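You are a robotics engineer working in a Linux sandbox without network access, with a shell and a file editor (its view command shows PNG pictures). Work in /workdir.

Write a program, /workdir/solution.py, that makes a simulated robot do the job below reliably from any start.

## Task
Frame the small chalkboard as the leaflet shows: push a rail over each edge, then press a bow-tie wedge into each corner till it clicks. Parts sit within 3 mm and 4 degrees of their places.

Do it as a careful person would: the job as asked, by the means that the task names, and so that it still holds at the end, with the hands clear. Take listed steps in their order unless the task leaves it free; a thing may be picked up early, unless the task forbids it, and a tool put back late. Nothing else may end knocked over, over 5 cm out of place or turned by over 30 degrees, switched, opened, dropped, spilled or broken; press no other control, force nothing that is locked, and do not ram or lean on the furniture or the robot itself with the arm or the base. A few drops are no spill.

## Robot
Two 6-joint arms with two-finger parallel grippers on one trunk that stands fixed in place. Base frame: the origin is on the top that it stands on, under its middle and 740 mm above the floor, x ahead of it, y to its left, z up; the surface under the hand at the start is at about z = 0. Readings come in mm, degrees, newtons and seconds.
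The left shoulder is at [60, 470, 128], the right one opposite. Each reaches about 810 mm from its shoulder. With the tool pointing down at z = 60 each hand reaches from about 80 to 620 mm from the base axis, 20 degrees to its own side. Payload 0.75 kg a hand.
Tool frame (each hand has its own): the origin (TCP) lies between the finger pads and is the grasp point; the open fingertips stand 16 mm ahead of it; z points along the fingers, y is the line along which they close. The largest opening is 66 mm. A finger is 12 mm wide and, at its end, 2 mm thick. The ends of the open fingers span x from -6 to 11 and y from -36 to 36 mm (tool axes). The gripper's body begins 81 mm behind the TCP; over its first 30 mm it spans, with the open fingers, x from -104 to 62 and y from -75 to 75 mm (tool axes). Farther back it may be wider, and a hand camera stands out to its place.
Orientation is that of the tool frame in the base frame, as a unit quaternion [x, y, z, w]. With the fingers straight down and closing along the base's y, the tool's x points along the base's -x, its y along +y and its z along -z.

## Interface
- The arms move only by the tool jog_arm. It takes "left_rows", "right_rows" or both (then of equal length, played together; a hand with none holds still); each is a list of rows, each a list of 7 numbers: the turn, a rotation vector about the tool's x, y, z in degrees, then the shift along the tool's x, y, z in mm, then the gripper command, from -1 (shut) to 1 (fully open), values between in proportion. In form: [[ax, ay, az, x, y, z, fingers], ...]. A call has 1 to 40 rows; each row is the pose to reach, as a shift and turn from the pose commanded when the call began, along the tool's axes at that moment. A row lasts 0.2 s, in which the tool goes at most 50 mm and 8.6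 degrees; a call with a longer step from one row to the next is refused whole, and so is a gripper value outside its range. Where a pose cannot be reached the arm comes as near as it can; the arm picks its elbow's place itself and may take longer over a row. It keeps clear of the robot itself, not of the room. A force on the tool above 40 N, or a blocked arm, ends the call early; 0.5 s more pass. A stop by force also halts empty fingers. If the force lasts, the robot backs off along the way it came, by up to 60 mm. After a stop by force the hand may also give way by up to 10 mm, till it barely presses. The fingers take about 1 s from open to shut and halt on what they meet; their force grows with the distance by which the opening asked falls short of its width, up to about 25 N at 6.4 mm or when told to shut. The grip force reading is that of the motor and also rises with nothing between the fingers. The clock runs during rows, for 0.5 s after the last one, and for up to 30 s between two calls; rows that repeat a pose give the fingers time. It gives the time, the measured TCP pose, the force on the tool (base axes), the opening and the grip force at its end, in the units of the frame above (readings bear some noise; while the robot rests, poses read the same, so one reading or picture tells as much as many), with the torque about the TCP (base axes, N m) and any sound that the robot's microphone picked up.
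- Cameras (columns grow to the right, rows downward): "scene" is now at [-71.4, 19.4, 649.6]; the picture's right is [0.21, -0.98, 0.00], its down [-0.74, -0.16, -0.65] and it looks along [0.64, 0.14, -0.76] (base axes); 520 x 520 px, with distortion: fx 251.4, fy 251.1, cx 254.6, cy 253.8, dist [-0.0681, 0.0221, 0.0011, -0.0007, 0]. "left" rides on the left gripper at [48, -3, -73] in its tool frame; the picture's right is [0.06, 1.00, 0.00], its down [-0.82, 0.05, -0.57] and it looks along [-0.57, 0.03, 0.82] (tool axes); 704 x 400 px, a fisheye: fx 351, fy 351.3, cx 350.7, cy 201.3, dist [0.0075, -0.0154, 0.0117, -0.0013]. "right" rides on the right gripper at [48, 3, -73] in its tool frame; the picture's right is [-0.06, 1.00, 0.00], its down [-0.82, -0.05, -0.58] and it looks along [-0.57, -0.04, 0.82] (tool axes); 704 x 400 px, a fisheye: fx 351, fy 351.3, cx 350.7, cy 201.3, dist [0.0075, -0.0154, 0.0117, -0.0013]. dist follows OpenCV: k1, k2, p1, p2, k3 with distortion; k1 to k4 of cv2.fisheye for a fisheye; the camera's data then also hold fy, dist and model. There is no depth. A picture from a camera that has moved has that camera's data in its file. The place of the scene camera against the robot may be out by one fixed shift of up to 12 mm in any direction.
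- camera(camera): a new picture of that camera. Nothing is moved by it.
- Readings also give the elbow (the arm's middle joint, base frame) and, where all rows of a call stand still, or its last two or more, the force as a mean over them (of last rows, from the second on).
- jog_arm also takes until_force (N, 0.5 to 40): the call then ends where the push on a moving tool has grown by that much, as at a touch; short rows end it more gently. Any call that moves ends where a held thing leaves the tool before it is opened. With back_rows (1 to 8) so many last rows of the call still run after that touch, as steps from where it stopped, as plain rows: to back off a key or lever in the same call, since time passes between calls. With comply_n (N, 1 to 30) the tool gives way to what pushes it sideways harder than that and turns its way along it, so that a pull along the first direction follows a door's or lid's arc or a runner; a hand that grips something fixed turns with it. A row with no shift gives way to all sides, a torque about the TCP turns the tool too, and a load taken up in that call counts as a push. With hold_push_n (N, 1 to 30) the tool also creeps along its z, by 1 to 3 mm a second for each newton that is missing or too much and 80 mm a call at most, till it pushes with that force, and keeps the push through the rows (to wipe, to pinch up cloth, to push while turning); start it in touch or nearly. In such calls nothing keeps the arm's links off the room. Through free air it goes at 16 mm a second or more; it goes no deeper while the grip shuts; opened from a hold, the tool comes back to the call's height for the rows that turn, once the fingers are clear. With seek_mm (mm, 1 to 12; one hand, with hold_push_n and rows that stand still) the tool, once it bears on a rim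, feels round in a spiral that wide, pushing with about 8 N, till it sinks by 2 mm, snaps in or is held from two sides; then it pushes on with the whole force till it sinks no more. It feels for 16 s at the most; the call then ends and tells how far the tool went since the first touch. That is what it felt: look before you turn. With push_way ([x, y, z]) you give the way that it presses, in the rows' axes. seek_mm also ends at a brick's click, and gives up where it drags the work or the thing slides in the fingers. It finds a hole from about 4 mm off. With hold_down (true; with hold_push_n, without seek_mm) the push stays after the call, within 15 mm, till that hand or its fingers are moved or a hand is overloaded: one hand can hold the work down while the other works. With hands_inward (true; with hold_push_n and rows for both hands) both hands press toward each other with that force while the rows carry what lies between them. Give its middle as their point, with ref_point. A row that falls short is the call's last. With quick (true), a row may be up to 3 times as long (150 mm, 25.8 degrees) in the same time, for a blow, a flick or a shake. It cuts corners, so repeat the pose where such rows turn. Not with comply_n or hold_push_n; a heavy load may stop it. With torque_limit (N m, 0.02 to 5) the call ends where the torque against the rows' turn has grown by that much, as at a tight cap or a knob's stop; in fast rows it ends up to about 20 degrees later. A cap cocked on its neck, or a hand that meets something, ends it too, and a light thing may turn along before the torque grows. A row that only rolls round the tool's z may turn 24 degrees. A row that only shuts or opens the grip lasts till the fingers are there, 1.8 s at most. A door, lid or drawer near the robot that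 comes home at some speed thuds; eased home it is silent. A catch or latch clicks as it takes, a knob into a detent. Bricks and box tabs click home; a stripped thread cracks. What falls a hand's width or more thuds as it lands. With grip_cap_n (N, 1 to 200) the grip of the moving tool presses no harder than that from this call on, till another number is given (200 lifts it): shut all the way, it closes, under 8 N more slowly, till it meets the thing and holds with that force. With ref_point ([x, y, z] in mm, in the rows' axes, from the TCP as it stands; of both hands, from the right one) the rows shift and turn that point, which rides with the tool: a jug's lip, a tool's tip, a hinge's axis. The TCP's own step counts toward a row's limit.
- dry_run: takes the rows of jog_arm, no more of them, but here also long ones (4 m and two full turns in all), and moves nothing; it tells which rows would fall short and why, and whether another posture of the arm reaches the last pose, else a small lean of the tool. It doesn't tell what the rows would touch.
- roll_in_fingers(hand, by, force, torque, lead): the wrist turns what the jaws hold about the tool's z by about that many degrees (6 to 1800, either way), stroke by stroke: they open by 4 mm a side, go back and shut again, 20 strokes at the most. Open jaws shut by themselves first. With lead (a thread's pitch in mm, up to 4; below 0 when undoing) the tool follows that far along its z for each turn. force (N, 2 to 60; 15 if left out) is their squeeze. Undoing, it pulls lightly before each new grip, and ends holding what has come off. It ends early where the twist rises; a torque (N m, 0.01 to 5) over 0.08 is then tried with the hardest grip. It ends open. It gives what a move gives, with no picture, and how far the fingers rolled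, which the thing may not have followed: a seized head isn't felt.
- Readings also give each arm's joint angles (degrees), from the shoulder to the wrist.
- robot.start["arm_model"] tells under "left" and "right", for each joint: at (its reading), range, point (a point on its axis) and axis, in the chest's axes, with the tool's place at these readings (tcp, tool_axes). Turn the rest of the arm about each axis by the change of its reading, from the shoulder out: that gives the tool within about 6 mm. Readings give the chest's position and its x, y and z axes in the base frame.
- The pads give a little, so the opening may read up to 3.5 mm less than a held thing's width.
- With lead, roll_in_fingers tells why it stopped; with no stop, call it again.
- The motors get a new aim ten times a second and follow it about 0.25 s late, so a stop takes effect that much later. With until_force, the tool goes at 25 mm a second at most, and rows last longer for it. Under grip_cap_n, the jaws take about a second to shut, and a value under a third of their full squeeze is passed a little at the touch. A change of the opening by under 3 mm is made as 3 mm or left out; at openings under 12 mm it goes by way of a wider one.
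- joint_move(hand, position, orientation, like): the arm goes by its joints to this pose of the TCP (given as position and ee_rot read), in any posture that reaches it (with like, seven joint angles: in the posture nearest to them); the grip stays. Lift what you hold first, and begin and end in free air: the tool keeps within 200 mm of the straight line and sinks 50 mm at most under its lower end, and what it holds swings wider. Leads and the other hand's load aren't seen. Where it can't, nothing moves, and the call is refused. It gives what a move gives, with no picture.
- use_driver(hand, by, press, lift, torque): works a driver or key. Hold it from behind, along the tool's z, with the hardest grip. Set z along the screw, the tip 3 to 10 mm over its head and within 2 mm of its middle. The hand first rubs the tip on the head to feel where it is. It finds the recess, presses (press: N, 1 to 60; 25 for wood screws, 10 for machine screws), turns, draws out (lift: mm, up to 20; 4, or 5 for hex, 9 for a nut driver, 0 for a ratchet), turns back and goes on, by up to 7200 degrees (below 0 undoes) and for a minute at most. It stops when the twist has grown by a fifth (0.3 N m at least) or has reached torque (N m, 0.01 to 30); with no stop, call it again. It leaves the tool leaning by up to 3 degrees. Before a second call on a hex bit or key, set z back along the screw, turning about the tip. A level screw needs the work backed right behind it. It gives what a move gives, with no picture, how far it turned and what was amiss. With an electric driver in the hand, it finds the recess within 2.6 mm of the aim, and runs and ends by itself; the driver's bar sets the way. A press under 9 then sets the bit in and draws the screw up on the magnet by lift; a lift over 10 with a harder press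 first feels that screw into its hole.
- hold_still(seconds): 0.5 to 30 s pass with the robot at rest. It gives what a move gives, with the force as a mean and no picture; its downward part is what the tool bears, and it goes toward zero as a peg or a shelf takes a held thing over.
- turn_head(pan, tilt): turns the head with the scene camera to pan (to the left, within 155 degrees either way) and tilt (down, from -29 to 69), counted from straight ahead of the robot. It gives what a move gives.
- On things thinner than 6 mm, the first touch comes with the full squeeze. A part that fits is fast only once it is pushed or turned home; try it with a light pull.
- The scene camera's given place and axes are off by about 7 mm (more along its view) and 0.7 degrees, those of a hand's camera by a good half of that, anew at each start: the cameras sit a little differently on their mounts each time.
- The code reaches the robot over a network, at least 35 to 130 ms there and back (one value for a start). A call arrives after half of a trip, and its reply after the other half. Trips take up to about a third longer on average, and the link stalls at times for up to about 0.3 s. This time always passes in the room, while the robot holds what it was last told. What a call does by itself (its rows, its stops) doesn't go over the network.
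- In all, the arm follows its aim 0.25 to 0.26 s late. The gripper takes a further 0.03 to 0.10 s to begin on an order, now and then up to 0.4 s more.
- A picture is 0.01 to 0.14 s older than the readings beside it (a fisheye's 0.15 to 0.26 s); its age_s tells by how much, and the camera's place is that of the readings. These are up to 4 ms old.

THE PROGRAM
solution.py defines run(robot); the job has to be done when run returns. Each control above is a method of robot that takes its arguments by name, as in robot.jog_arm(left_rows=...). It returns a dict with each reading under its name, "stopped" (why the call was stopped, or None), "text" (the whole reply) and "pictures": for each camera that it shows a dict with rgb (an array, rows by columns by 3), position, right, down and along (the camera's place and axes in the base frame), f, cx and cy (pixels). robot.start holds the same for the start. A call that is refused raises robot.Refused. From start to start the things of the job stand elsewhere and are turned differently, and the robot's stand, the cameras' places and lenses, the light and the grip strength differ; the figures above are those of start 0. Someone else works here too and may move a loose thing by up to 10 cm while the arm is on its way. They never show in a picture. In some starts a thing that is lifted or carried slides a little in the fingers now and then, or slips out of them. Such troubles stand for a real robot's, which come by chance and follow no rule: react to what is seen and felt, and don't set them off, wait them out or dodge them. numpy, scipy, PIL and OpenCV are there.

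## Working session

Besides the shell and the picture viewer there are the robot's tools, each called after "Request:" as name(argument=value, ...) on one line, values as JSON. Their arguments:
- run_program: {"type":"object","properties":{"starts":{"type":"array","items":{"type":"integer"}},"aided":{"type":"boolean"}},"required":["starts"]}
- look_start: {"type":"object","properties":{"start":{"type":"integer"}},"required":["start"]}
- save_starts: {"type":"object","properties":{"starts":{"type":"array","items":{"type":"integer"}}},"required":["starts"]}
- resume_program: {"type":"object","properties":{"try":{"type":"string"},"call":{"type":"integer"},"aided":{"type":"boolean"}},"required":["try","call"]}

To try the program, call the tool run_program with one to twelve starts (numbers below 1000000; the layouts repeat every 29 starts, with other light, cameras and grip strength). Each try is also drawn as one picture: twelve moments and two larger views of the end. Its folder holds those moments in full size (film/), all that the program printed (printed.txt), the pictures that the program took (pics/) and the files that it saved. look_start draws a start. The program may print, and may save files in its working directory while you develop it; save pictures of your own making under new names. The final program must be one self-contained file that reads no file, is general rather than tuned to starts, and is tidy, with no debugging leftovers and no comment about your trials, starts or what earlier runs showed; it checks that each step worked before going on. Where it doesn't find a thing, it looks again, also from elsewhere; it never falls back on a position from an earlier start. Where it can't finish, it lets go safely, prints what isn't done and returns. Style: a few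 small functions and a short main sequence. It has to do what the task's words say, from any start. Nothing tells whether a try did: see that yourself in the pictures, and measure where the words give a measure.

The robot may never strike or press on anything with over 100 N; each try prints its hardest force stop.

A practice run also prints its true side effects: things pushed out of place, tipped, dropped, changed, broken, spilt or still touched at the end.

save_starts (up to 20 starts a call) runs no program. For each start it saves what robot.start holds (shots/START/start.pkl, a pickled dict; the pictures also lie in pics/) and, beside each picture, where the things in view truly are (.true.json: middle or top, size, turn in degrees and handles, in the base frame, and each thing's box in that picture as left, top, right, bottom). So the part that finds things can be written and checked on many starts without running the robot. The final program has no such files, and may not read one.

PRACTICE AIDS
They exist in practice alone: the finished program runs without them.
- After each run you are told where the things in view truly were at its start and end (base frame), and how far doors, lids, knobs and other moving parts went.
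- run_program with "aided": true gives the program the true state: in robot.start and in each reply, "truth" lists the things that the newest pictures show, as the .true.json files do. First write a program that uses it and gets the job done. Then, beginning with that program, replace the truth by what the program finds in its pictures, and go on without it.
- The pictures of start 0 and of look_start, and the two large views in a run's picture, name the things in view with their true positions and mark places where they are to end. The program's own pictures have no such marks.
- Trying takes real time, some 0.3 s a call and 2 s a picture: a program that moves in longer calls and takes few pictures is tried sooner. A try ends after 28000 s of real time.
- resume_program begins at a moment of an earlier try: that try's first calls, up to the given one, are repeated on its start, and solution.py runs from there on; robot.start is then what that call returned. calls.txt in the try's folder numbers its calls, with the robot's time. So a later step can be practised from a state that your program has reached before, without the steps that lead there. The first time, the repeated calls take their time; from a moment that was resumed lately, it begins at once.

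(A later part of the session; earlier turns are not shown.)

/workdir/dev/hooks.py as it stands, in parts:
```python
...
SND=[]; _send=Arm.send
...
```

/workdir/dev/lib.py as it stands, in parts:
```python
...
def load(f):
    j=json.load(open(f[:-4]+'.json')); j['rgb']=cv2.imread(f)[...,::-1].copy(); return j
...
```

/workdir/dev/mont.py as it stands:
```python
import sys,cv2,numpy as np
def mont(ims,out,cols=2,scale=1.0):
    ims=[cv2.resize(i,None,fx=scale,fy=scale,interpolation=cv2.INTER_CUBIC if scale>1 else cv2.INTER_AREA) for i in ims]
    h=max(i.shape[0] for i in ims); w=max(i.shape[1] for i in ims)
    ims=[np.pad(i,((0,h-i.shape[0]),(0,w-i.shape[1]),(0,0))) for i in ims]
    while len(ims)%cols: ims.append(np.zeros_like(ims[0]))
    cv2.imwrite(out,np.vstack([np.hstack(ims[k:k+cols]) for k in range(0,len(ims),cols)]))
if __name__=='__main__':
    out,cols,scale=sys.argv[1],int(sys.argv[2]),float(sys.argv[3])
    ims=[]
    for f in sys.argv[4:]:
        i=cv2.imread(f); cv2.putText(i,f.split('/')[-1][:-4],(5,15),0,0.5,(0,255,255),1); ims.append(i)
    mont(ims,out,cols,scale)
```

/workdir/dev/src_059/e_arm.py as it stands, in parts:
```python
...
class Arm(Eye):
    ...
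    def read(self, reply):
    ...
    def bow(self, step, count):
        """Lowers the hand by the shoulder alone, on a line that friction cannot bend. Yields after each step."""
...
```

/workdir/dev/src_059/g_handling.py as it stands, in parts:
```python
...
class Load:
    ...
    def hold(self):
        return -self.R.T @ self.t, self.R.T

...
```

```bash
cd /workdir; awk '$1>=555 && $1<=670' runs/060_start85/trace.txt | grep -v "measure True" | cut -c1-260 | head -70; cd dev; python v.py 60/85 333 361 380 412 sc=2 crop=250,100,470,300 cols=2; cat v.py
```

```text
555      board 0.56 [9. 3.] 0.2
555     -> B[372.09 129.3   -0.21] R[279.93 129.44 -90.23] R[372.13  37.54  -0.07] R[465.76 128.43  89.81] R[371.84 222.16 179.47] W[200.08 -11.25 120.  ] W[417. -40.  12.] W[297.93 376.68  32.25] W[ 585. -217.   48.] 0.8s
555    fetch  W[297.93 376.68  32.25] ([281.85  39.54 -45.15] [281.85  39.54 134.85]) 16 (left)
555      easiest <28> W[297.93 376.68  32.25] 16 14
557       -> (left [ 0.   4.  22.4]y90l0s0 [281.85  39.54 -45.15]) 0.0s
559      look left W[297.93 376.68  32.25]
560       -> True 0.2s
560      grasp left [296.12 378.96  22.4 ] y120l0s0 28 3
561        . move True z 42.4 miss [-1.42  0.76 -0.76] [0.03 0.16 0.34] F [ 3.  -1.3 -1.4]
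562        . move True z 22.4 miss [-0.66 -0.18  0.17] [-0.09 -0.04 -0.19] F [ 0.1 -0.9  2.9]
564        !! grasp Trouble('the fingers missed a part')
564      !! fetch Trouble('the fingers missed a part')
564    !! fit_wedge Trouble('the fingers missed a part')
564  let_go right
564  let_go left
567  fit_wedge  270
567    close_corner  270
571         gaps [-0.19 -0.52 -0.5 ] [0.22 2.19 0.41] [-2.35 -0.91  0.34] [-0.86 -1.85 -0.25] share 1.00
571    survey 
574      board 0.56 [9. 3.] 0.3
574     -> B[372.22 129.23  -0.31] R[280.36 129.28 -90.36] R[372.31  37.74   0.15] R[466.1  128.25  89.74] R[372.25 222.25 179.4 ] W[273. 320.  24.] W[200.08 -11.27 120.  ] W[417. -40.  12.] W[ 585. -217.   48.] 0.8s
574    fetch  W[273. 320.  24.] ([282.05  39.39 -45.1 ] [282.05  39.39 134.9 ]) 16 (left)
574      easiest <28> W[273. 320.  24.] 16 14
576       -> (left [ 0.   4.  22.4]y90l0s0 [282.05  39.39 -45.1 ]) 0.0s
578      look left W[273. 320.  24.]
579       -> True 0.2s
579      grasp left [270.2  320.14  22.4 ] y115l0s0 28 3
580        . move True z 42.4 miss [ 0.45 -0.34 -0.44] [0.11 0.06 0.06] F [ 1.3 -1.2 -0.5]
581        . move True z 22.4 miss [ 0.8  -0.66 -0.92] [-0.06  0.03  0.04] F [ 0.1 -0.7  2.3]
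585      load [0.77 0.  ] [-0.28  0.02  3.51 -0.03 -0.21  0.06] w 26.7
585    insert left 270 [282.05  39.39 -45.1 ]
585      carry left [282.05  39.39 -45.1 ] 22
587        load [1.05 1.  ] [-0.05  0.02  0.17 -0.01 -0.5   0.03] w 26.7
587         gaps [-0.3  -0.63 -1.3 ] [0.29 2.42 0.49] [-2.31 -1.    0.26] [ 0.85 -3.08  0.56] share 1.00
588      . move True z 54.8 miss [ 0.76 -0.74  0.2 ] [ 0.12 -0.24 -0.15] F [-0.3  0.2 -0.2]
588      sink left [ 2.88  0.02 22.9 ] [282.13  39.69  20.6 ]
590        . lined up 2 [-0.2 -0.1 32.7]
600        . bow [-0.3 -0.1 31.1] F1 [0.0 -0.4 30.6] F2 [-0.3 0.1 26.5] F1 [-0.4 0.1 25.5] F1 [0.7 -0.4 25.0] F3 [0.0 0.4 21.9] F0 [0.2 0.2 21.5] F4 [0.2 0.2 21.5] F4 [0.2 0.1 21.5] F8 s[-0.0 0.4 21.4] F10 n 10
601       -> -0.77 0.1s
602      . move True z 94.2 miss [-0.17 -0.44 -2.4 ] [0.38 0.28 0.19] F [ 1.6 -2.7 -0.6]
602      carry left [282.13  39.69 -45.32] 22
604        load [0.96 0.94] [-0.05  0.06 -0.03 -0.01 -3.31  0.02] w 26.7
604         gaps [-0.25 -0.82 -1.56] [1.03 2.73 0.44] [-2.17 -1.04  0.25] [ 2.21 -3.22  0.86] share 1.00
605      . move True z 54.4 miss [0.58 0.79 2.36] [ 0.21 -0.01 -0.04] F [-1.3  2.9 -2.2]
605      sink left [ 2.59  0.07 22.66] [282.24  40.19  20.6 ]
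612        . lined up 7 [0.1 0.2 34.7]
614        . lined up 1 [-0.2 -0.2 33.0]
616        . lined up 1 [-0.2 -0.4 32.3]
624        . lined up 6 [0.3 -0.2 27.5]
635        . lined up 10 [-0.9 0.5 23.4]
644        . bow [-0.1 -0.3 32.0] F2 [-0.0 -0.7 30.3] F2 [0.8 -1.3 27.4] F1 [-0.8 0.5 23.5] F2 [-0.6 0.2 23.4] F1 [-0.5 0.4 22.1] F0 [-0.5 0.4 22.0] F1 [-0.1 -0.7 20.7] F3 [-0.3 -0.5 18.3] F4 [-0.3 -0.6 18.1] F3 [-0.3 -0.6 17.1] F4 [-0.4 -0.6 17.0] F8 n 14
645       -> 3.49 0.2s
645      release left 13
647    press  270
649      . move True z 85.4 miss [ 1.1  -0.66  0.44] [-0.25 -0.21 -0.12] F [ 1.  -1.6  0.2]
650      look left W[281.54  40.27 -45.71]
651       -> True 0.2s
653      . move True z 53.9 miss [ 0.08 -0.57  1.06] [-0.2  -0.05  0.35] F [-1.3  3.3 -0.9]
654      . lined up 1 [-0.1 -0.3 38.6]
664        #  ['heard: snap']
664      . bow [-0.5 -0.4 37.7] F1 [0.1 -1.0 36.5] F1 [0.0 -1.0 32.2] F2 [-0.1 -1.0 28.5] F-0 [-0.2 -1.1 27.5] F3 [-0.6 -0.6 27.3] F3 [-0.6 -0.9 27.1] F7 [-0.3 -1.4 26.9] F8 [-0.3 -1.6 27.0] F13 [-0.2 -1.6 25.9] F14 n 10
666      . move True z 94.1 miss [-0.06  0.19 -1.38] [ 0.07  0.14 -0.07] F [ 3.6 -5.   1.9]
666  SNAP 666
666  fit_wedge  0
666    close_corner  0
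670         gaps [ 1.58 -1.32 -0.94] [-0.28  0.91 -0.19] [ 0.35 -1.7   0.48] [ 2.01 -3.46  0.65] share 1.00
670    survey 
"""v.py run calls... [sc=1] [base=map] [crop=x0,y0,x1,y1] [cols=2] [before]"""
from lib import *
import mont
opt=dict(a.split('=') for a in sys.argv if '=' in a); calls=[int(a) for a in sys.argv[2:] if a.isdigit()]
ims=[]; sc=float(opt.get('sc',1))
for l in getlog(sys.argv[1]):
    if l['call'] in calls:
        W,A,P=restore(l,'before' not in sys.argv)
        for base in opt.get('base','').split(','):
            im=overlay(P,[] if 'raw' in sys.argv else seen(A,W.parts,W.jit),sc,base=base or None)
            if 'crop' in opt:
                x0,y0,x1,y1=[int(int(v)*sc) for v in opt['crop'].split(',')]; im=im[y0:y1,x0:x1].copy()
            cv2.putText(im,f"{l['call']} {l['tag']}",(5,15),0,.5,(0,255,255),1); ims.append(im)
mont.mont(ims,'/workdir/dev/m1.png',int(opt.get('cols',2)))
```

View /workdir/dev/m1.png

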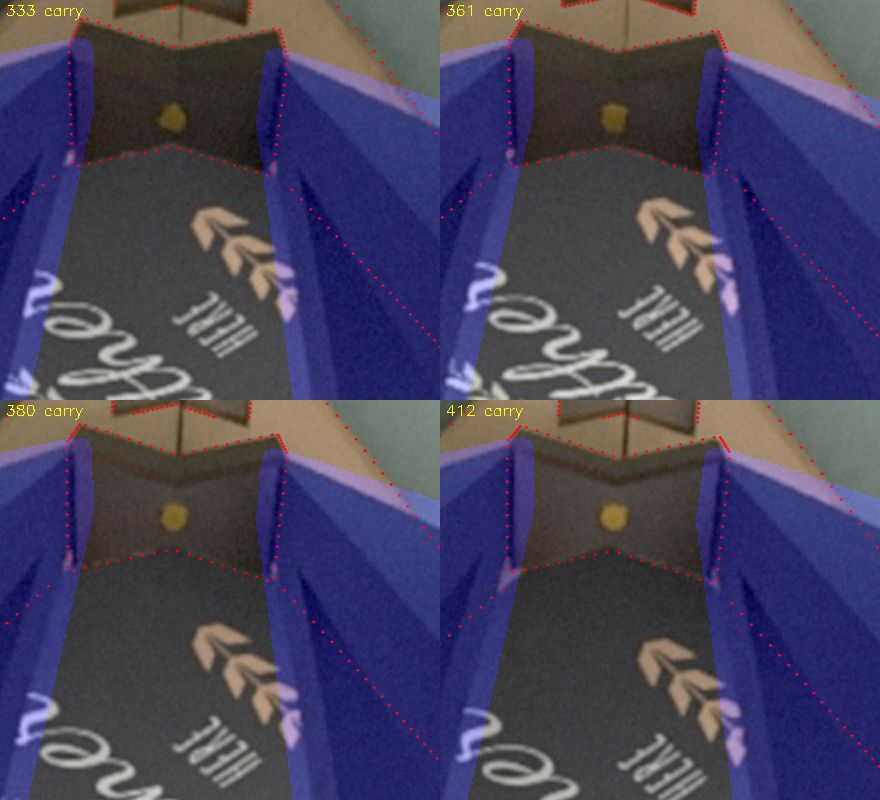

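```bash
cd /workdir; for d in runs/05[5-8]_start* runs/060_start*; do [ -f $d/trace.txt ] || continue; n=${d##*start}; echo "$((n%29)) $d $(awk '/calibrate left/{f=1} f&&/measure True/{l=$0} /fit_rail/{exit} END{print l}' $d/trace.txt | sed 's/.*B\[/B[/')"; done | sort -n
```

```text
0 runs/060_start29 B[358.22 119.99  -0.2 ] jit 0.09 0.05 [-1.07 -0.3   0.24  4.12 -0.12 -2.81 -0.17 -0.85]
1 runs/060_start30 B[351.85 120.37  -0.97] jit 0.08 0.04 [ 2.36  0.03 -0.32 -2.44 -1.   -0.86 -4.35  1.56]
2 runs/060_start31 B[262.41 125.6   -0.23] jit 0.07 0.04 [ 0.98 -0.19 -0.05 -1.52 -1.89  1.23 -1.68  0.75]
3 runs/060_start32 B[310.52 171.39  -0.3 ] jit 0.05 0.03 [-0.68 -0.07 -0.19  2.51 -0.    1.93  0.32 -0.43]
4 runs/058_start33 B[365.67 133.18   0.42] jit 0.09 0.04 [ 0.26 -0.5   0.39 -2.62 -2.07  0.31 -2.69  1.31]
4 runs/060_start33 B[366.42 132.98   0.43] jit 0.12 0.06 [ 0.17 -0.34  0.16 -2.61 -2.    0.24 -2.9   1.35]
5 runs/060_start34 B[354.45 173.11  -0.79] jit 0.15 0.08 [ 0.77 -0.04 -0.03 -1.75  1.22  2.15  0.33 -1.67]
8 runs/058_start37 B[354.32 122.94   0.5 ] jit 0.11 0.06 [-1.12 -0.47 -0.21  3.87  1.66 -1.07 -1.02  1.74]
11 runs/058_start40 B[354.69 124.65   0.07] jit 0.09 0.04 [ 0.36 -0.24  0.11 -0.31  0.75 -2.81 -1.31  0.31]
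14 runs/058_start43 B[355.07 116.77  -1.1 ] jit 0.09 0.05 [ 0.97 -0.33  0.11  1.9  -1.84  0.57 -2.88  0.82]
15 runs/055_start44 B[313.29 170.56  -0.44] jit 0.06 0.03 [ 0.12 -0.28  0.12  2.   -2.21 -3.45 -1.09  0.14]
15 runs/058_start44 B[312.86 170.89  -0.36] jit 0.09 0.04 [ 0.19 -0.43  0.31  1.92 -2.26 -3.23 -0.97  0.06]
16 runs/058_start45 B[352.89 128.08  -0.47] jit 0.13 0.07 [ 0.86 -0.36  0.56 -2.42  0.31 -0.72 -3.21  0.99]
16 runs/060_start45 B[352.37 126.06  -0.48] jit 0.14 0.07 [ 1.1  -0.22  0.34 -2.39  0.35 -0.5  -3.05  0.86]
17 runs/055_start17 B[360.24 124.52  -0.08] jit 0.12 0.06 [-0.3  -0.2   0.19  0.4   0.09 -0.72  0.27 -0.39]
18 runs/055_start18 B[357.34 120.57  -0.97] jit 0.10 0.05 [ 1.05 -0.26  0.04 -0.36 -1.28  1.24 -1.09 -0.29]
19 runs/055_start19 B[255.71 124.31  -0.41] jit 0.13 0.07 [-0.18 -0.18  0.11  0.5   0.85 -1.08 -1.15  0.38]
20 runs/055_start20 B[308.07 174.21   0.7 ] jit 0.05 0.03 [-2.39 -0.24 -0.1   4.88  2.17  0.72  1.21  0.13]
21 runs/058_start50 B[314.96 130.     0.73] jit 0.23 0.12 [-1.67 -0.44  0.09  1.79  0.89  0.27  1.68  1.63]
22 runs/055_start22 B[347.93 216.75  -0.22] jit 0.05 0.03 [-0.11 -0.1  -0.29  2.52  3.09 -1.63 -0.54 -1.21]
23 runs/055_start23 B[352.61 121.08  -0.58] jit 0.10 0.04 [ 1.68 -0.54  0.58 -2.27 -0.17 -1.5  -0.06 -1.16]
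24 runs/055_start24 B[367.98 131.32   0.64] jit 0.08 0.06 [-0.3  -0.03  0.05 -1.44 -0.89  0.89  0.09  1.21]
25 runs/055_start25 B[353.99 121.47   0.09] jit 0.08 0.05 [-1.03 -0.72  0.2   3.71  1.35 -1.14  0.32 -0.43]
26 runs/058_start55 B[364.44 133.61   1.06] jit 0.13 0.06 [-1.28  0.13 -0.52 -0.89  1.96  0.71  0.49  0.43]
27 runs/055_start27 B[362.37 120.95   0.05] jit 0.19 0.10 [ 0.38  0.27 -0.39 -0.29 -0.76 -1.2  -0.57 -1.21]
27 runs/056_start27 
27 runs/057_start27 
27 runs/058_start56 B[366.04 127.76   0.  ] jit 0.10 0.05 [-0.46  0.19 -0.12 -0.17 -0.91 -2.09 -0.72  1.29]
27 runs/060_start85 B[371.38 131.08   0.45] jit 0.10 0.06 [-1.06 -0.1   0.21 -0.24 -1.02 -2.3   1.65  0.28]
28 runs/058_start57 B[359.45 126.1   -0.12] jit 0.08 0.04 [-0.68 -0.39  0.12  1.57  0.07 -0.62 -0.46  1.88]
```

```bash
cd /workdir; python dev/sum.py 58 | grep -E "==| w[0-9]+:" | cut -c1-250
```

```text
== 058_start33 Gave up: a part is not where it was. Not done: push on rail 3, push on rail 4, press in wedge 1, press in wedge 2, press in wedge 3, press in wedge 4 | cpu 52.577352045 calls 319 pics 58
== 058_start37 The chalkboard is framed. | cpu 32.151113653 calls 715 pics 89
  267 w270: (0.0 -1.4) ste (0.3 -0.2) slid2 slid5 (0.4 -0.2) sink4.7s snapF19 
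  364 w0: (-0.3 -0.5) slid2 (-0.5 -0.4) sink3.2 snapF24 
  442 w90: (-1.1 0.2) slid2 (-0.9 0.3) sink-2.8 (-0.8 0.4) sink-2.6 (-0.4 0.4) sink-2.6s (-0.2 0.9) sink-1.8s (-0.5 0.9) sink2.9 snapF8 
  620 w180: (-1.0 0.2) det R slid2 slid3 (-0.8 0.2) sink5.4 snapF18
== 058_start40 The chalkboard is framed. | cpu 39.582406078 calls 633 pics 92
  277 w270: (0.1 -0.7) slid2 (0.1 -0.7) sink4.7 snapF10 
  339 w0: (0.2 -0.1) det slid4 (0.1 -0.1) sink-1.0s (0.2 -0.2) sink5.6 snapF14 
  446 w90: (0.2 -0.6) det R slid2 slid2 (-0.0 -0.6) sink3.7 snapF14 
  542 w180: (0.0 0.4) det R slid2 slid2 (-0.1 0.4) sink4.3 snapF17
== 058_start43 The chalkboard is framed. | cpu 32.143519947 calls 587 pics 87
  250 w270: (-1.5 -0.8) slid3 (-1.5 -0.7) sink6.3 snapF24 
  316 w0: (-0.9 -1.4) ste (-0.4 -0.2) det (-0.5 -0.2) sink4.1s snapF14 
  426 w90: (-0.2 -0.8) det R slid2 slid3 (-0.1 -0.8) sink4.5 snapF13 
  506 w180: (-1.3 -0.5) det R (-1.2 -0.6) sink3.3s snapF10
== 058_start44 The chalkboard is framed. | cpu 32.463709841 calls 680 pics 93
  238 w270: (-0.8 -0.8) slid3 (-0.8 -0.9) sink-0.9ss (-0.6 -0.4) sink-0.3s (-0.2 -0.3) sink-0.6sss (-0.2 -0.4) sink4.1s snapF19 
  388 w0: (-0.8 -2.1) ste (-0.4 0.5) (-0.3 0.4) sink4.7 snapF18 
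  485 w90: (-0.6 -0.6) slid2 (-0.5 -0.5) sink2.6 snapF21 
  554 w180: (-2.5 -0.4) ste (-1.6 0.7) det R slid2 slid2 (-1.4 0.6) sink3.9s snapF19
== 058_start45 ^^^^^^^^^^^^^^^^^^^^^^^^^^^^^^ |   File "solution.py", line 1299, in puts |     tilt = max((tilt for tilt in tilts if (tilt @ M)[2, 2] < -0.82), key=lambda tilt: tilt[2, 2]) | ValueError: max() iterable argument is empty
== 058_start50 The chalkboard is framed. | cpu 32.870939114 calls 625 pics 94
  231 w270: (-0.4 -1.1) ste (0.4 -0.3) slid3 (0.5 -0.3) sink4.5 snapF19 
  314 w0: (-0.6 -0.6) det (-0.7 -0.7) sink4.8 snapF20 
  408 w90: (-2.8 0.4) ste (0.0 -0.7) det R slid3 slid2 slid3 (0.1 -0.7) sink4.3 snapF15 
  515 w180: (-0.0 1.0) ste (0.2 0.5) det R slid3 (0.2 0.5) sink5.0 snapF16
== 058_start55 The chalkboard is framed. | cpu 31.61088015 calls 717 pics 88
  296 w270: (-1.1 0.3) det slid2 (-1.0 0.3) sink5.4s snapF18 
  394 w0: (0.0 -0.9) (0.1 -0.8) sink4.3 snapF17 
  464 w90: (0.0 -0.9) slid3 (-0.1 -0.9) sink4.2 snapF11 
  540 w180: (-1.3 -0.3) slid3 (-1.2 -0.3) sink-4.5 slid3 (-1.3 -0.2) sink-1.5s (-1.3 -0.2) sink-0.9ssss (-1.3 0.2) sink4.7s snapF15
== 058_start56 The chalkboard is framed. | cpu 66.135194253 calls 1409 pics 181
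  265 w270: (-0.7 -0.5) slid2 (-1.1 -0.6) sink-1.7s (-1.4 -0.3) sink-3.0 (-1.2 -0.2) sink-2.6 (-1.3 -0.1) sink-0.5s [391 carry a part slipped in the fingers] loc 
  409 w270: (-2.2 -0.1) ste (-0.9 0.6) det #466 stopped in row 8 (left hand): the held thing left the tool; ; [466 set_down a part slipped out of the fingers] loc 
  479 w270: (-1.1 0.8) slid3 (-1.1 0.7) sink #502 stopped in row 5 (left hand): the held thing left the tool; ; [502 sink a part slipped out of the fingers] loc lay loc 
  543 w270: (-1.9 0.9) ste (0.1 -0.8) slid4 (0.0 -0.9) sink4.8 snapF11 
  638 w0: (-0.5 0.2) slid4 (-0.3 0.3) sink8.3ss snapF18 
  720 w90: (-0.7 -0.9) slid4 slid3 (-0.6 -0.9) sink0.6ss slid3 (-0.8 -0.6) sink1.6sss [802 look a part is not where it was] loc lay loc 
  840 w90: (-1.5 -1.0) ste (-0.9 0.3) (-1.1 0.2) sink2.6 [952 fit_wedge a wedge did not click] loc lay loc 
  991 w90: (-1.1 0.4) (-1.1 0.3) sink2.2sss [1088 fit_wedge a wedge did not click] loc lay loc 
  1127 w90: (-2.8 0.5) ste (-1.9 -0.6) ste (-0.9 0.5) slid3 (-1.1 0.5) sink0.9sss (-0.9 0.3) sink1.0ssss (-1.9 -0.1) sink5.0s snapF18 
  1299 w180: (-2.2 2.5) ste (-0.2 -0.4) det R slid2 (-0.2 -0.4) sink1.1ss snapF10
== 058_start57 The chalkboard is framed. | cpu 38.383233477 calls 695 pics 101
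  289 w270: (-1.5 -0.2) det slid2 (-1.5 -0.3) sink5.1s snapF22 
  384 w0: (-0.6 0.2) (-0.7 0.2) sink4.4 snapF14 
  448 w90: (-0.6 -1.2) ste (0.0 -0.6) slid2 (0.1 -0.6) sink5.4 snapF6 
  532 w180: (-0.1 -0.8) det R slid2 #573 stopped in row 20 (left hand): the held thing left the tool;; [573 carry a part slipped out of the fingers] loc 
  587 w180: (-0.1 -0.8) slid2 (-0.2 -0.8) sink-0.8ssss (-0.1 -0.9) sink4.9s snapF13
```

```bash
cd /workdir; awk '$1>=810 && $1<=1247' runs/060_start45/trace.txt | grep -E "load|sink|bow|->.*s$|!!|press|gaps|insert" | grep -v "True\|left \[.*\]y" | cut -c1-330 | head -90
```

```text
810        load [0.68 0.53] [ 0.07  0.01  3.78  0.01 -0.29 -0.02] w 26.8
810         gaps [-0.38  2.41  0.26] [-1.09  1.52  0.93] [-1.21 -0.44 -0.85] [-1.    3.18 -0.34] share 0.90
811      sink left [ 3.47  0.01 25.83] [446.38 219.51  20.6 ]
837        . bow [-0.2 0.5 22.5] F0 [-0.1 0.4 21.2] F2 [-0.0 -0.1 20.3] F2 [0.1 -0.1 20.3] F4 [0.1 -0.2 20.2] F6 s[1.1 -0.3 20.2] F8 [1.2 -0.5 20.0] F13 s[0.9 -0.4 19.9] F10 [0.9 -0.4 19.8] F12 s[1.0 -0.4 19.9] F10 [1.1 -0.5 19.8] F9 s[1.3 -1.0 19.4] F11 n 18
838       -> 1.07 0.1s
840    press  90
863      . bow [0.0 -0.6 32.7] F5 [0.2 -0.7 32.6] F10 s[0.3 -0.8 32.7] F10 [0.5 -0.7 32.4] F12 s[0.7 -0.8 32.5] F15 [0.7 -0.9 32.5] F13 s[1.0 -1.1 32.8] F14 [1.1 -1.1 32.8] F16 s[1.3 -1.2 32.7] F18 [1.4 -1.3 32.7] F18 s[1.9 -1.3 32.4] F19 [1.9 -1.3 32.3] F21 n 16
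865    press  90
869        !! look Trouble('a part is not where it was')
869      !! press Trouble('a part is not where it was')
869    !! fit_wedge Trouble('a part is not where it was')
872    press  90
891      . bow [-0.7 0.0 36.8] F1 [-1.6 0.5 33.3] F0 [-1.6 0.5 32.9] F3 [-0.9 0.3 32.7] F4 [-0.8 0.2 32.7] F7 [-0.8 0.2 32.6] F13 s[-0.5 0.0 32.6] F12 [-0.4 -0.0 32.6] F14 s[-0.3 -0.2 32.5] F15 [-0.2 -0.3 32.5] F16 s[0.4 -0.6 32.5] F18 [0.5 -0.8 32.5] F22 n 12
893    press  90
914      . bow [-0.4 -0.8 32.7] F3 [-0.4 -0.8 32.7] F5 [-0.3 -0.9 32.6] F8 [-0.3 -0.9 32.5] F10 s[-0.1 -1.0 32.5] F12 [-0.1 -1.1 32.4] F15 s[0.1 -1.2 32.5] F17 [0.3 -1.4 32.3] F16 s[0.5 -1.5 32.3] F15 [0.6 -1.6 32.2] F18 s[0.8 -1.7 32.2] F16 [0.8 -1.7 32.2] F22 n 14
916    !! fit_wedge Trouble('a wedge did not click')
930     -> ([[-0.71, -0.57, -0.42], [0.71, -0.58, -0.4], [-0.02, -0.59, 0.81]], array([452.57, 219.01,  18.76])) 1.7s
956     -> ([[-0.54, -0.84, -0.09], [0.83, -0.5, -0.24], [0.15, -0.21, 0.97]], array([200.91, -42.3 ,  -0.11])) 1.8s
961         gaps [0.61 1.29 0.9 ] [-1.08  0.53  1.08] [-1.62 -0.12 -1.43] [-3.19  3.56 -0.54] share 1.00
964     -> B[357.31 128.14  -0.05] R[263.83 127.6  -89.33] R[355.53  34.8   -0.22] R[450.73 126.74  88.7 ] R[ 359.54  219.61 -179.87] W[266.3   37.38 -44.89] W[445.97  39.1   45.63] W[ 288. -223.   96.] W[200.25 -43.98 122.91] 0.7s
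972        !! grasp Trouble('the fingers met something beside a part')
972      !! fetch Trouble('the fingers met something beside a part')
972    !! fit_wedge Trouble('the fingers met something beside a part')
978         gaps [0.76 1.08 0.81] [-1.21  1.22  0.96] [-1.75 -0.06 -1.28] [-3.2   3.44 -0.48] share 0.93
981     -> B[357.44 128.17  -0.01] R[263.83 127.61 -89.36] R[355.53  35.15  -0.17] R[451.03 126.78  88.87] R[ 359.52  219.75 -179.85] W[266.3   37.38 -44.89] W[445.97  39.1   45.63] W[ 288. -223.   96.] W[200.2  -43.97 120.07] 0.7s
993      load [0.71 0.  ] [-1.04  0.    2.1   0.01 -0.15 -0.02] w 26.8
993    insert left 90 [450.16 217.39 314.51]
996        load [0.96 0.94] [ 0.05 -0.03  3.6  -0.01 -0.68 -0.02] w 26.8
996         gaps [0.26 0.06 1.01] [-1.39 -0.15  0.49] [-1.16  0.04 -1.39] [-2.65  3.82 -0.11] share 0.94
997      sink left [ 4.71 -0.03 25.76] [450.07 217.61  20.6 ]
1022        . bow [-0.8 0.7 26.7] F1 [-0.8 0.8 25.4] F-0 [-0.7 0.7 24.9] F1 [-0.5 0.5 23.5] F2 [-0.3 0.4 22.3] F1 [0.8 0.7 20.3] F2 [0.8 0.6 20.2] F4 [0.7 0.5 20.2] F4 [0.7 0.4 20.1] F8 s[0.9 0.4 20.1] F9 [1.0 0.3 20.1] F9 s[1.0 0.2 19.8] F12 n 15
1023       -> 0.66 0.1s
1026        load [0.98 0.97] [-0.02 -0.    0.27 -0.02 -3.47  0.02] w 26.8
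1026         gaps [-0.34  0.5   0.67] [-0.87  0.6   0.75] [-1.76  0.21 -1.79] [-1.33  4.69  0.37] share 0.93
1027      sink left [ 4.32 -0.   25.84] [450.   217.05  20.6 ]
1048        . bow [0.3 -0.3 29.4] F3 [0.6 0.6 27.4] F2 [0.0 0.0 24.7] F2 [0.1 -0.3 23.8] F3 [-0.5 0.3 21.4] F0 [-0.4 0.3 21.0] F2 [-0.8 0.5 19.3] F2 [-0.8 0.5 19.3] F5 [-0.7 0.6 19.2] F6 s[0.1 -0.2 19.2] F10 [0.1 -0.2 19.1] F10 s[0.3 -0.4 18.9] F10 n 16
1049       -> 1.63 0.1s
1051    press  90
1070      . bow [-0.3 0.1 36.8] F0 [-0.2 -0.0 35.9] F0 [0.3 -0.2 34.3] F2 [0.5 -0.6 32.8] F4 [0.6 -0.6 32.7] F7 [0.6 -0.7 32.7] F8 [0.7 -0.7 32.6] F11 s[0.9 -0.9 32.5] F10 [1.2 -0.9 32.4] F14 s[1.7 -1.1 32.4] F18 [1.7 -1.2 32.4] F18 s[2.1 -1.5 32.6] F21 n 12
1072    press  90
1097      . bow [0.1 -0.3 32.8] F8 s[0.6 -0.9 32.8] F10 [0.6 -0.9 32.7] F15 s[0.8 -1.0 32.8] F11 [0.9 -1.2 32.7] F13 s[1.0 -1.2 32.7] F16 [1.1 -1.2 32.7] F19 s[1.3 -1.4 32.7] F19 [1.3 -1.4 32.7] F16 s[1.5 -1.6 32.7] F16 [1.8 -1.7 32.4] F20 s[2.0 -1.9 32.4] F23 n 16
1099    !! fit_wedge Trouble('a wedge did not click')
1112     -> ([[-0.71, -0.56, -0.43], [0.7, -0.6, -0.38], [-0.04, -0.57, 0.82]], array([455.42, 217.18,  18.52])) 1.7s
1138     -> ([[0.53, 0.84, -0.12], [-0.83, 0.48, -0.29], [-0.19, 0.25, 0.95]], array([204.25, -38.11,   0.21])) 1.6s
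1143         gaps [-0.03  0.88  0.79] [-1.28  0.35  1.01] [-2.69  0.05 -1.83] [-2.57  3.6   0.02] share 0.96
1164         gaps [0.78 0.72 0.79] [-1.47  0.68  0.71] [-0.19 -0.9  -0.65] [-3.26  2.95 -0.85] share 0.98
1167     -> B[359.4  126.34  -1.18] R[265.9  127.48 -90.36] R[356.22  33.73  -1.15] R[452.69 124.33  88.14] R[362.88 217.76 178.79] W[266.27  37.4  -44.89] W[445.96  39.02  45.63] W[ 288. -223.   96.] W[203.42 -40.16 -57.19] 0.7s
1178      load [0.72 0.  ] [-0.93 -0.02  2.07  0.   -0.17 -0.01] w 26.8
1178    insert left 90 [453.21 214.1  133.47]
1181        load [0.91 0.88] [-0.02 -0.03 -0.02 -0.   -0.53 -0.02] w 26.8
1181         gaps [-0.32 -0.25  0.64] [-1.07  0.07  0.57] [-0.37 -0.82 -1.12] [-1.92  3.99 -0.09] share 1.00
1182      sink left [ 4.53 -0.02 22.37] [453.42 214.4   20.6 ]
1201        . bow [0.3 -0.3 31.1] F3 [-0.3 -0.0 26.0] F1 [0.7 -0.7 25.6] F2 [0.1 -0.3 21.8] F-0 [0.0 -0.4 20.6] F0 [0.2 -0.6 20.4] F2 [0.6 -0.7 20.1] F8 s[0.6 -0.7 20.1] F6 [0.6 -0.8 20.1] F5 s[0.7 -1.0 20.1] F6 [0.8 -1.0 20.1] F5 s[1.2 -1.3 20.1] F10 n 14
1202       -> 0.54 0.1s
1205        load [0.98 0.97] [-0.05 -0.03  0.08 -0.02 -3.15  0.02] w 26.8
1205         gaps [-0.05 -0.15  0.74] [-0.1   0.15  0.72] [ 0.49 -0.35 -1.05] [-2.33  4.7  -0.41] share 0.96
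1206      sink left [ 4.29 -0.03 22.29] [453.79 213.58  20.6 ]
1221        . bow [-0.0 -0.1 32.3] F2 [-0.1 -0.1 31.3] F2 [-0.7 0.5 27.7] F-0 [-0.3 0.3 27.3] F2 [-0.3 0.0 26.3] F2 [0.5 -0.4 25.2] F2 [-0.4 -0.0 21.8] F-0 [-0.3 -0.0 20.8] F1 [-0.2 -0.0 19.9] F2 [-0.2 -0.3 17.9] F3 [0.2 -0.9 16.9] F1 [0.2 -0.8 16.0] F2 n 12
1222       -> 4.50 0.1s
1224    press  90
1245      . bow [0.2 -0.4 33.2] F2 [-0.7 -0.2 29.5] F0 [-0.6 -0.2 29.2] F2 [-0.8 0.0 25.5] F1 [-0.8 -0.1 25.4] F5 [-0.7 -0.1 25.4] F6 [-0.3 -0.4 25.2] F11 [0.1 -0.8 25.0] F12 [0.2 -0.9 24.9] F13 [0.4 -1.0 24.8] F14 [0.4 -1.1 24.7] F19 [0.5 -0.9 23.8] F19 n 14
```

```bash
cd /workdir; cat > dev/t63.py <<'E'
"""table of all sinks"""
import sys,glob,re,pickle,numpy as np
rows=[]
for d in sorted(sum((glob.glob(f'/workdir/runs/{int(r):03d}_start*') for r in sys.argv[1:]),[])):
    try: T=open(d+'/trace.txt').read().split('\n')
    except: continue
    try: SND=pickle.load(open(d+'/snd.pkl','rb'))
    except: SND=[]
    k=0;corner=None;hold=''
    for i,l in enumerate(T):
        w=l.split()
        if len(w)<3: continue
        B=re.findall(r'\[([^\]]*)\]',l)
        if w[1]=='insert': corner=int(w[3]); k=0; goal=[float(v) for v in B[0].split()]; hold=lasthold
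        if w[1]=='->' and '(left' in l: lasthold=re.findall(r'y(-?\d+)l(-?\d+)',l)[0]
        if w[1]=='gaps' and corner is not None: gaps=B[(270,0,90,180).index(corner)]
        if w[1]=='sink':
            j=next((m for m in range(i,len(T)) if T[m].split()[1:2] in(['->'],['!!'])),None)
            if '->' not in T[j]: continue
            depth=float(T[j].split()[2]); bow=T[j-1]
            st=[(s,*map(float,p.split()),float(F)) for s,p,F in re.findall(r'(s?)\[([^\]]*)\] F(-?\d+)',bow)]
            c=next((s for s in st if s[4]>=4 and s[3]<26.5),st[-1])
            nxt=next((T[m] for m in range(j,min(j+8,len(T))) if T[m].split()[1:2]==['load']),None)
            rock=float(re.findall(r'\[([^\]]*)\]',nxt)[1].split()[4]) if nxt and depth<=1 else float('nan')
            yaw=goal[2]+int(hold[0]); a=np.radians(yaw)
            # camera side direction (world) = yaw
            cx=c[1]*np.cos(a)+c[2]*np.sin(a); cy=-c[1]*np.sin(a)+c[2]*np.cos(a)
            print(d[14:].ljust(12),w[0].rjust(4),'c%3d'%corner,'k',k,'yaw%5.0f l%3s'%((yaw+180)%360-180,hold[1]),'t',B[0].ljust(18),'gap',gaps.ljust(18),'contact z%.1f back%5.1f side%5.1f'%(c[3],cx,cy),'depth%5.1f'%depth,'s%d'%bow.count(' s['),'rock%5.1f'%rock)
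            k+=1
E
python dev/t63.py 55 58 60 | awk '{print}' > /tmp/sinks.txt; wc -l /tmp/sinks.txt; grep -v nan /tmp/sinks.txt | cut -c1-170
```

```text
150 /tmp/sinks.txt
055_start20   269 c270 k 0 yaw   46 l  0 t  4.14 -0.13 23.38  gap -0.23 -0.59 -0.5   contact z20.0 back  0.0 side  0.3 depth  0.6 s2 rock -3.5
055_start20   303 c270 k 1 yaw   46 l  0 t  3.82 -0.25 23.24  gap -1.18  0.31 -0.76  contact z19.7 back -0.1 side -0.1 depth  0.8 s3 rock -0.7
055_start22   535 c180 k 0 yaw  -45 l  0 t  3.23 -0.02 22.43  gap -0.5  -0.09 -0.56  contact z24.8 back  0.2 side -0.2 depth -4.1 s0 rock -2.4
055_start23   648 c180 k 0 yaw  -45 l  0 t  2.31  0.02 25.24  gap 0.04 0.44 0.48     contact z22.1 back  0.4 side  0.0 depth  0.8 s4 rock -7.5
055_start24   436 c  0 k 0 yaw  -45 l 10 t  4.47 -0.14 23.96  gap -0.5  -0.81 -0.05  contact z21.7 back  0.1 side  0.1 depth -0.6 s3 rock -1.6
055_start24   514 c  0 k 0 yaw  -44 l 10 t  5.98 -0.05 24.    gap -0.2  -0.47  0.19  contact z22.2 back  0.7 side  0.4 depth -1.1 s1 rock -0.3
055_start24   532 c  0 k 1 yaw  -44 l 10 t  5.84 -0.07 23.87  gap -0.09 -0.54  0.12  contact z22.1 back  1.2 side  0.3 depth -1.0 s2 rock -0.1
055_start24   648 c 90 k 0 yaw -135 l  0 t  5.   -0.01 21.83  gap  0.21 -0.48 -0.07  contact z21.3 back -0.2 side -0.8 depth -0.0 s3 rock -1.5
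055_start25   463 c 90 k 0 yaw -135 l  0 t  4.31  0.03 22.54  gap -0.29  0.49  0.35  contact z23.4 back  0.4 side -2.0 depth -2.8 s0 rock -2.8
055_start25   588 c180 k 0 yaw  -45 l  0 t  3.24  0.03 23.44  gap -1.35 -0.48  0.57  contact z22.6 back  0.2 side  0.2 depth -1.4 s3 rock -3.6
055_start25   613 c180 k 1 yaw  -45 l  0 t  2.8   0.04 23.2   gap -1.63 -0.59  0.63  contact z22.7 back  0.3 side -0.3 depth -2.1 s2 rock -1.2
055_start25   645 c180 k 2 yaw  -45 l  0 t  2.61  0.07 23.25  gap -1.83 -0.18  0.15  contact z22.7 back -0.4 side  0.1 depth -2.0 s2 rock -0.5
058_start37   466 c 90 k 0 yaw -135 l  0 t  3.62 -0.06 23.52  gap -0.95  0.31 -0.24  contact z23.4 back  0.1 side  0.6 depth -2.8 s0 rock -2.4
058_start37   495 c 90 k 1 yaw -135 l  0 t  3.31 -0.04 23.65  gap -0.75  0.36 -0.55  contact z23.3 back  0.2 side  0.2 depth -2.6 s0 rock -0.9
058_start37   521 c 90 k 2 yaw -135 l  0 t  3.14 -0.06 23.8   gap -0.37  0.36  0.17  contact z22.9 back  0.1 side -0.1 depth -2.6 s1 rock -1.0
058_start37   544 c 90 k 3 yaw -135 l  0 t  2.97 -0.08 23.98  gap -0.21  0.89  0.33  contact z22.5 back -0.4 side  0.8 depth -1.8 s1 rock -0.3
058_start40   379 c  0 k 0 yaw  -45 l 10 t  5.67 -0.02 26.74  gap  0.12 -0.15 -0.78  contact z21.6 back  0.8 side -0.3 depth -1.0 s1 rock -2.5
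058_start44   261 c270 k 0 yaw -135 l-20 t  0.51 -0.16 24.18  gap -0.85 -0.89  0.01  contact z21.4 back -0.1 side  0.2 depth -0.9 s2 rock -0.2
058_start44   284 c270 k 1 yaw -135 l-20 t  0.38 -0.15 24.39  gap -0.58 -0.41  0.01  contact z21.0 back -0.9 side  1.1 depth -0.3 s1 rock  0.0
058_start44   306 c270 k 2 yaw -135 l-20 t  0.42 -0.15 24.27  gap -0.17 -0.33  0.16  contact z21.3 back -0.8 side -0.1 depth -0.6 s3 rock  0.2
058_start55   561 c180 k 0 yaw  -44 l  0 t  4.83 -0.27 23.97  gap -1.25 -0.33 -0.56  contact z25.0 back  0.0 side  0.0 depth -4.5 s0 rock -1.8
058_start55   595 c180 k 1 yaw  -44 l  0 t  4.56 -0.24 26.59  gap -1.26 -0.25 -0.46  contact z22.4 back  0.4 side -0.1 depth -1.5 s1 rock -3.2
058_start55   632 c180 k 2 yaw  -44 l  0 t  4.15 -0.21 26.53  gap -1.3  -0.16 -0.3   contact z22.8 back -0.2 side -0.1 depth -0.9 s4 rock -2.7
058_start56   287 c270 k 0 yaw   46 l 30 t  9.35 -0.06 25.27  gap -1.09 -0.59  1.3   contact z23.6 back -0.6 side -0.6 depth -1.7 s1 rock -2.4
058_start56   310 c270 k 1 yaw   46 l 30 t  8.54 -0.07 24.54  gap -1.36 -0.27  1.52  contact z23.6 back -0.1 side -0.2 depth -3.0 s0 rock -1.0
058_start56   336 c270 k 2 yaw   46 l 30 t  8.4  -0.03 24.62  gap -1.21 -0.19  1.52  contact z23.2 back  0.1 side -0.4 depth -2.6 s0 rock -0.9
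058_start56   361 c270 k 3 yaw   46 l 30 t  8.27 -0.04 24.67  gap -1.34 -0.1   1.43  contact z26.2 back -1.1 side -0.4 depth -0.5 s1 rock -0.8
058_start56   743 c 90 k 0 yaw -135 l-20 t -0.14 -0.01 23.91  gap -0.55 -0.94  1.29  contact z20.0 back -0.4 side -0.1 depth  0.6 s2 rock -1.2
058_start56  1197 c 90 k 0 yaw -135 l  0 t  2.08 -0.01 22.82  gap -1.06  0.48 -1.14  contact z20.1 back  0.1 side  0.3 depth  0.9 s3 rock -3.3
058_start56  1221 c 90 k 1 yaw -135 l  0 t  1.78 -0.01 22.72  gap -0.92  0.31 -0.97  contact z19.8 back  0.3 side -0.4 depth  1.0 s4 rock -0.9
058_start57   609 c180 k 0 yaw  -45 l  0 t  3.    0.02 24.46  gap -0.18 -0.82 -0.14  contact z22.1 back  0.3 side -0.1 depth -0.8 s4 rock -3.4
060_start32   437 c 90 k 0 yaw -136 l  0 t  3.86 -0.07 21.16  gap -0.99  0.14 -0.11  contact z21.5 back  0.1 side -0.5 depth -0.8 s2 rock -2.2
060_start34   614 c180 k 0 yaw  -45 l  0 t  3.75 -0.22 24.99  gap -0.31 -0.91 -0.03  contact z20.8 back -0.4 side  0.6 depth  0.3 s3 rock -2.7
060_start45   528 c270 k 0 yaw   44 l  0 t  5.38 -0.04 20.3   gap -0.04 -0.4  -1.21  contact z25.3 back -0.1 side -0.5 depth -4.5 s0 rock -2.2
060_start45   997 c 90 k 0 yaw -135 l  0 t  4.71 -0.03 25.76  gap -1.16  0.04 -1.39  contact z20.2 back -1.0 side  0.1 depth  0.7 s2 rock -3.5
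060_start45  1182 c 90 k 0 yaw -137 l  0 t  4.53 -0.02 22.37  gap -0.37 -0.82 -1.12  contact z20.1 back  0.0 side  0.9 depth  0.5 s3 rock -3.1
060_start85   334 c270 k 0 yaw   45 l  0 t  1.94 -0.06 23.77  gap -0.44  0.37  0.22  contact z22.9 back  0.6 side  0.6 depth -1.5 s4 rock -5.7
060_start85   362 c270 k 1 yaw   45 l  0 t  1.31 -0.06 23.29  gap -0.33  0.3  -0.46  contact z23.1 back  0.3 side  0.1 depth -1.5 s1 rock -2.6
060_start85   381 c270 k 2 yaw   45 l  0 t  1.13 -0.03 22.15  gap -1.02  0.65  0.2   contact z23.3 back -0.2 side  0.2 depth -2.0 s1 rock -2.5
060_start85   413 c270 k 3 yaw   45 l  0 t  0.97 -0.01 20.79  gap -1.07  0.68  0.49  contact z24.2 back  0.1 side  0.1 depth -3.4 s0 rock -0.9
060_start85   588 c270 k 0 yaw   45 l  0 t  2.88  0.02 22.9   gap -0.3  -0.63 -1.3   contact z21.5 back  0.3 side  0.0 depth -0.8 s1 rock -3.3
```

```bash
cd /workdir; cat > dev/t64.py <<'E'
"""where the wedge was when it met the rim, and how it went on"""
import sys,glob,re,pickle,numpy as np
rows=[]
for d in sorted(sum((glob.glob(f'/workdir/runs/{int(r):03d}_start*') for r in sys.argv[1:]),[])):
    try: T=open(d+'/trace.txt').read().split('\n')
    except: continue
    k=0;corner=None;hold=''
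    for i,l in enumerate(T):
        w=l.split()
        if len(w)<3: continue
        B=re.findall(r'\[([^\]]*)\]',l)
        if w[1]=='insert': corner=int(w[3]); k=0; goal=[float(v) for v in B[0].split()]; hold=lasthold
        if w[1]=='->' and '(left' in l: lasthold=re.findall(r'y(-?\d+)l(-?\d+)',l)[0]
        if w[1]=='sink':
            j=next((m for m in range(i,len(T)) if T[m].split()[1:2] in(['->'],['!!'])),None)
            if '->' not in T[j]: continue
            depth=float(T[j].split()[2]); bow=T[j-1]
            st=np.array([(s=='s',*map(float,p.split()),float(F)) for s,p,F in re.findall(r'(s?)\[([^\]]*)\] F(-?\d+)',bow)])
            yaw=goal[2]+int(hold[0]); a=np.radians(yaw); aim=[0,0,.8,-.8,0][k]
            # the aim is along the goal's y
            ab=aim*np.cos(np.radians(goal[2]+90-yaw))
            back=st[:,1]*np.cos(a)+st[:,2]*np.sin(a)+ab; side=-st[:,1]*np.sin(a)+st[:,2]*np.cos(a)
            m=next((n for n in range(len(st)) if st[n,3]<21.5 or st[n,4]>=4 and st[n,3]<26),len(st)-1)
            rows.append((d[14:],int(w[0]),corner,k,(yaw+180)%360-180,int(hold[1]),back[m],side[m],back[-1],side[-1],depth,bow.count(' s['),st[m,3]))
            k+=1
R=np.array([r[2:] for r in rows],float)
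clean=(R[:,8]>2.4)&(R[:,9]==0); st=(R[:,8]>2.4)&(R[:,9]>0); bad=R[:,8]<=2.4
np.set_printoptions(precision=2,suppress=True,linewidth=200)
for n,m in ('clean',clean),('stirred',st),('bad',bad):
    for first in (True,False):
        mm=m&((R[:,1]==0)==first)
        print(n,'first' if first else 'later',mm.sum(),'at rim',R[mm,4:6].mean(0),R[mm,4:6].std(0),'at end',R[mm,6:8].mean(0),R[mm,6:8].std(0))
for c in (270,0,90,180):
    for y in (-135,-45,45,135):
        m=(R[:,0]==c)&(abs(R[:,2]-y)<10)
        if m.any(): print(c,y,'n',m.sum(),'clean',(m&clean).sum(),'stir',(m&st).sum(),'bad',(m&bad).sum(),'end of good',R[m&~bad,6:8].mean(0),'stir move',(R[m&st,6:8]-R[m&st,4:6]).mean(0) if (m&st).any() else '')
import cv2
im=np.full((800,800,3),255,np.uint8); cv2.line(im,(400,0),(400,800),(0,0,0)); cv2.line(im,(0,400),(800,400),(0,0,0))
for k in(-1,1): cv2.line(im,(400+200*k,0),(400+200*k,800),(200,200,200)); cv2.line(im,(0,400+200*k),(800,400+200*k),(200,200,200))
rng=np.random.default_rng(0)
for r,c,s in zip(R,clean,st): cv2.circle(im,(int(400+200*r[4]+rng.normal()*4),int(400-200*r[5]+rng.normal()*4)),6,(0,160,0) if c else (0,180,255) if s else (0,0,255),-1 if r[1]==0 else 2)
cv2.imwrite('/workdir/dev/m1.png',im)
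E
python dev/t64.py 55 58 60
```

```text
clean first 45 at rim [-0.11 -0.  ] [0.38 0.38] at end [0.08 0.  ] [0.41 0.45]
clean later 7 at rim [-0.19 -0.25] [0.48 0.14] at end [-0.13  0.03] [0.6  0.45]
stirred first 25 at rim [-0.03  0.08] [0.45 0.46] at end [ 0.5 -0. ] [0.65 0.65]
stirred later 7 at rim [0.14 0.05] [0.83 0.47] at end [0.27 0.24] [0.68 0.61]
bad first 41 at rim [ 0.09 -0.05] [0.46 0.52] at end [0.15 0.21] [0.92 0.78]
bad later 25 at rim [-0.1  -0.08] [0.87 0.44] at end [-0.2  -0.01] [1.19 0.68]
270 -135 n 6 clean 1 stir 2 bad 3 end of good [0.24 0.5 ] stir move [-0.32 -0.25]
270 45 n 35 clean 13 stir 6 bad 16 end of good [ 0.04 -0.37] stir move [ 0.33 -0.33]
0 -45 n 28 clean 16 stir 5 bad 7 end of good [ 0.23 -0.12] stir move [ 0.85 -0.28]
0 135 n 1 clean 0 stir 0 bad 1 end of good [nan nan] stir move 
90 -135 n 45 clean 15 stir 7 bad 23 end of good [0.07 0.42] stir move [-0.04  0.59]
180 -45 n 35 clean 7 stir 12 bad 16 end of good [0.49 0.04] stir move [ 0.75 -0.08]/workdir/dev/t64.py:36: RuntimeWarning: Mean of empty slice.
  if m.any(): print(c,y,'n',m.sum(),'clean',(m&clean).sum(),'stir',(m&st).sum(),'bad',(m&bad).sum(),'end of good',R[m&~bad,6:8].mean(0),'stir move',(R[m&st,6:8]-R[m&st,4:6]).mean(0) if (m&st).any() else '')
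numpy/_core/_methods.py:136: RuntimeWarning: invalid value encountered in divide
  ret = um.true_divide(
```

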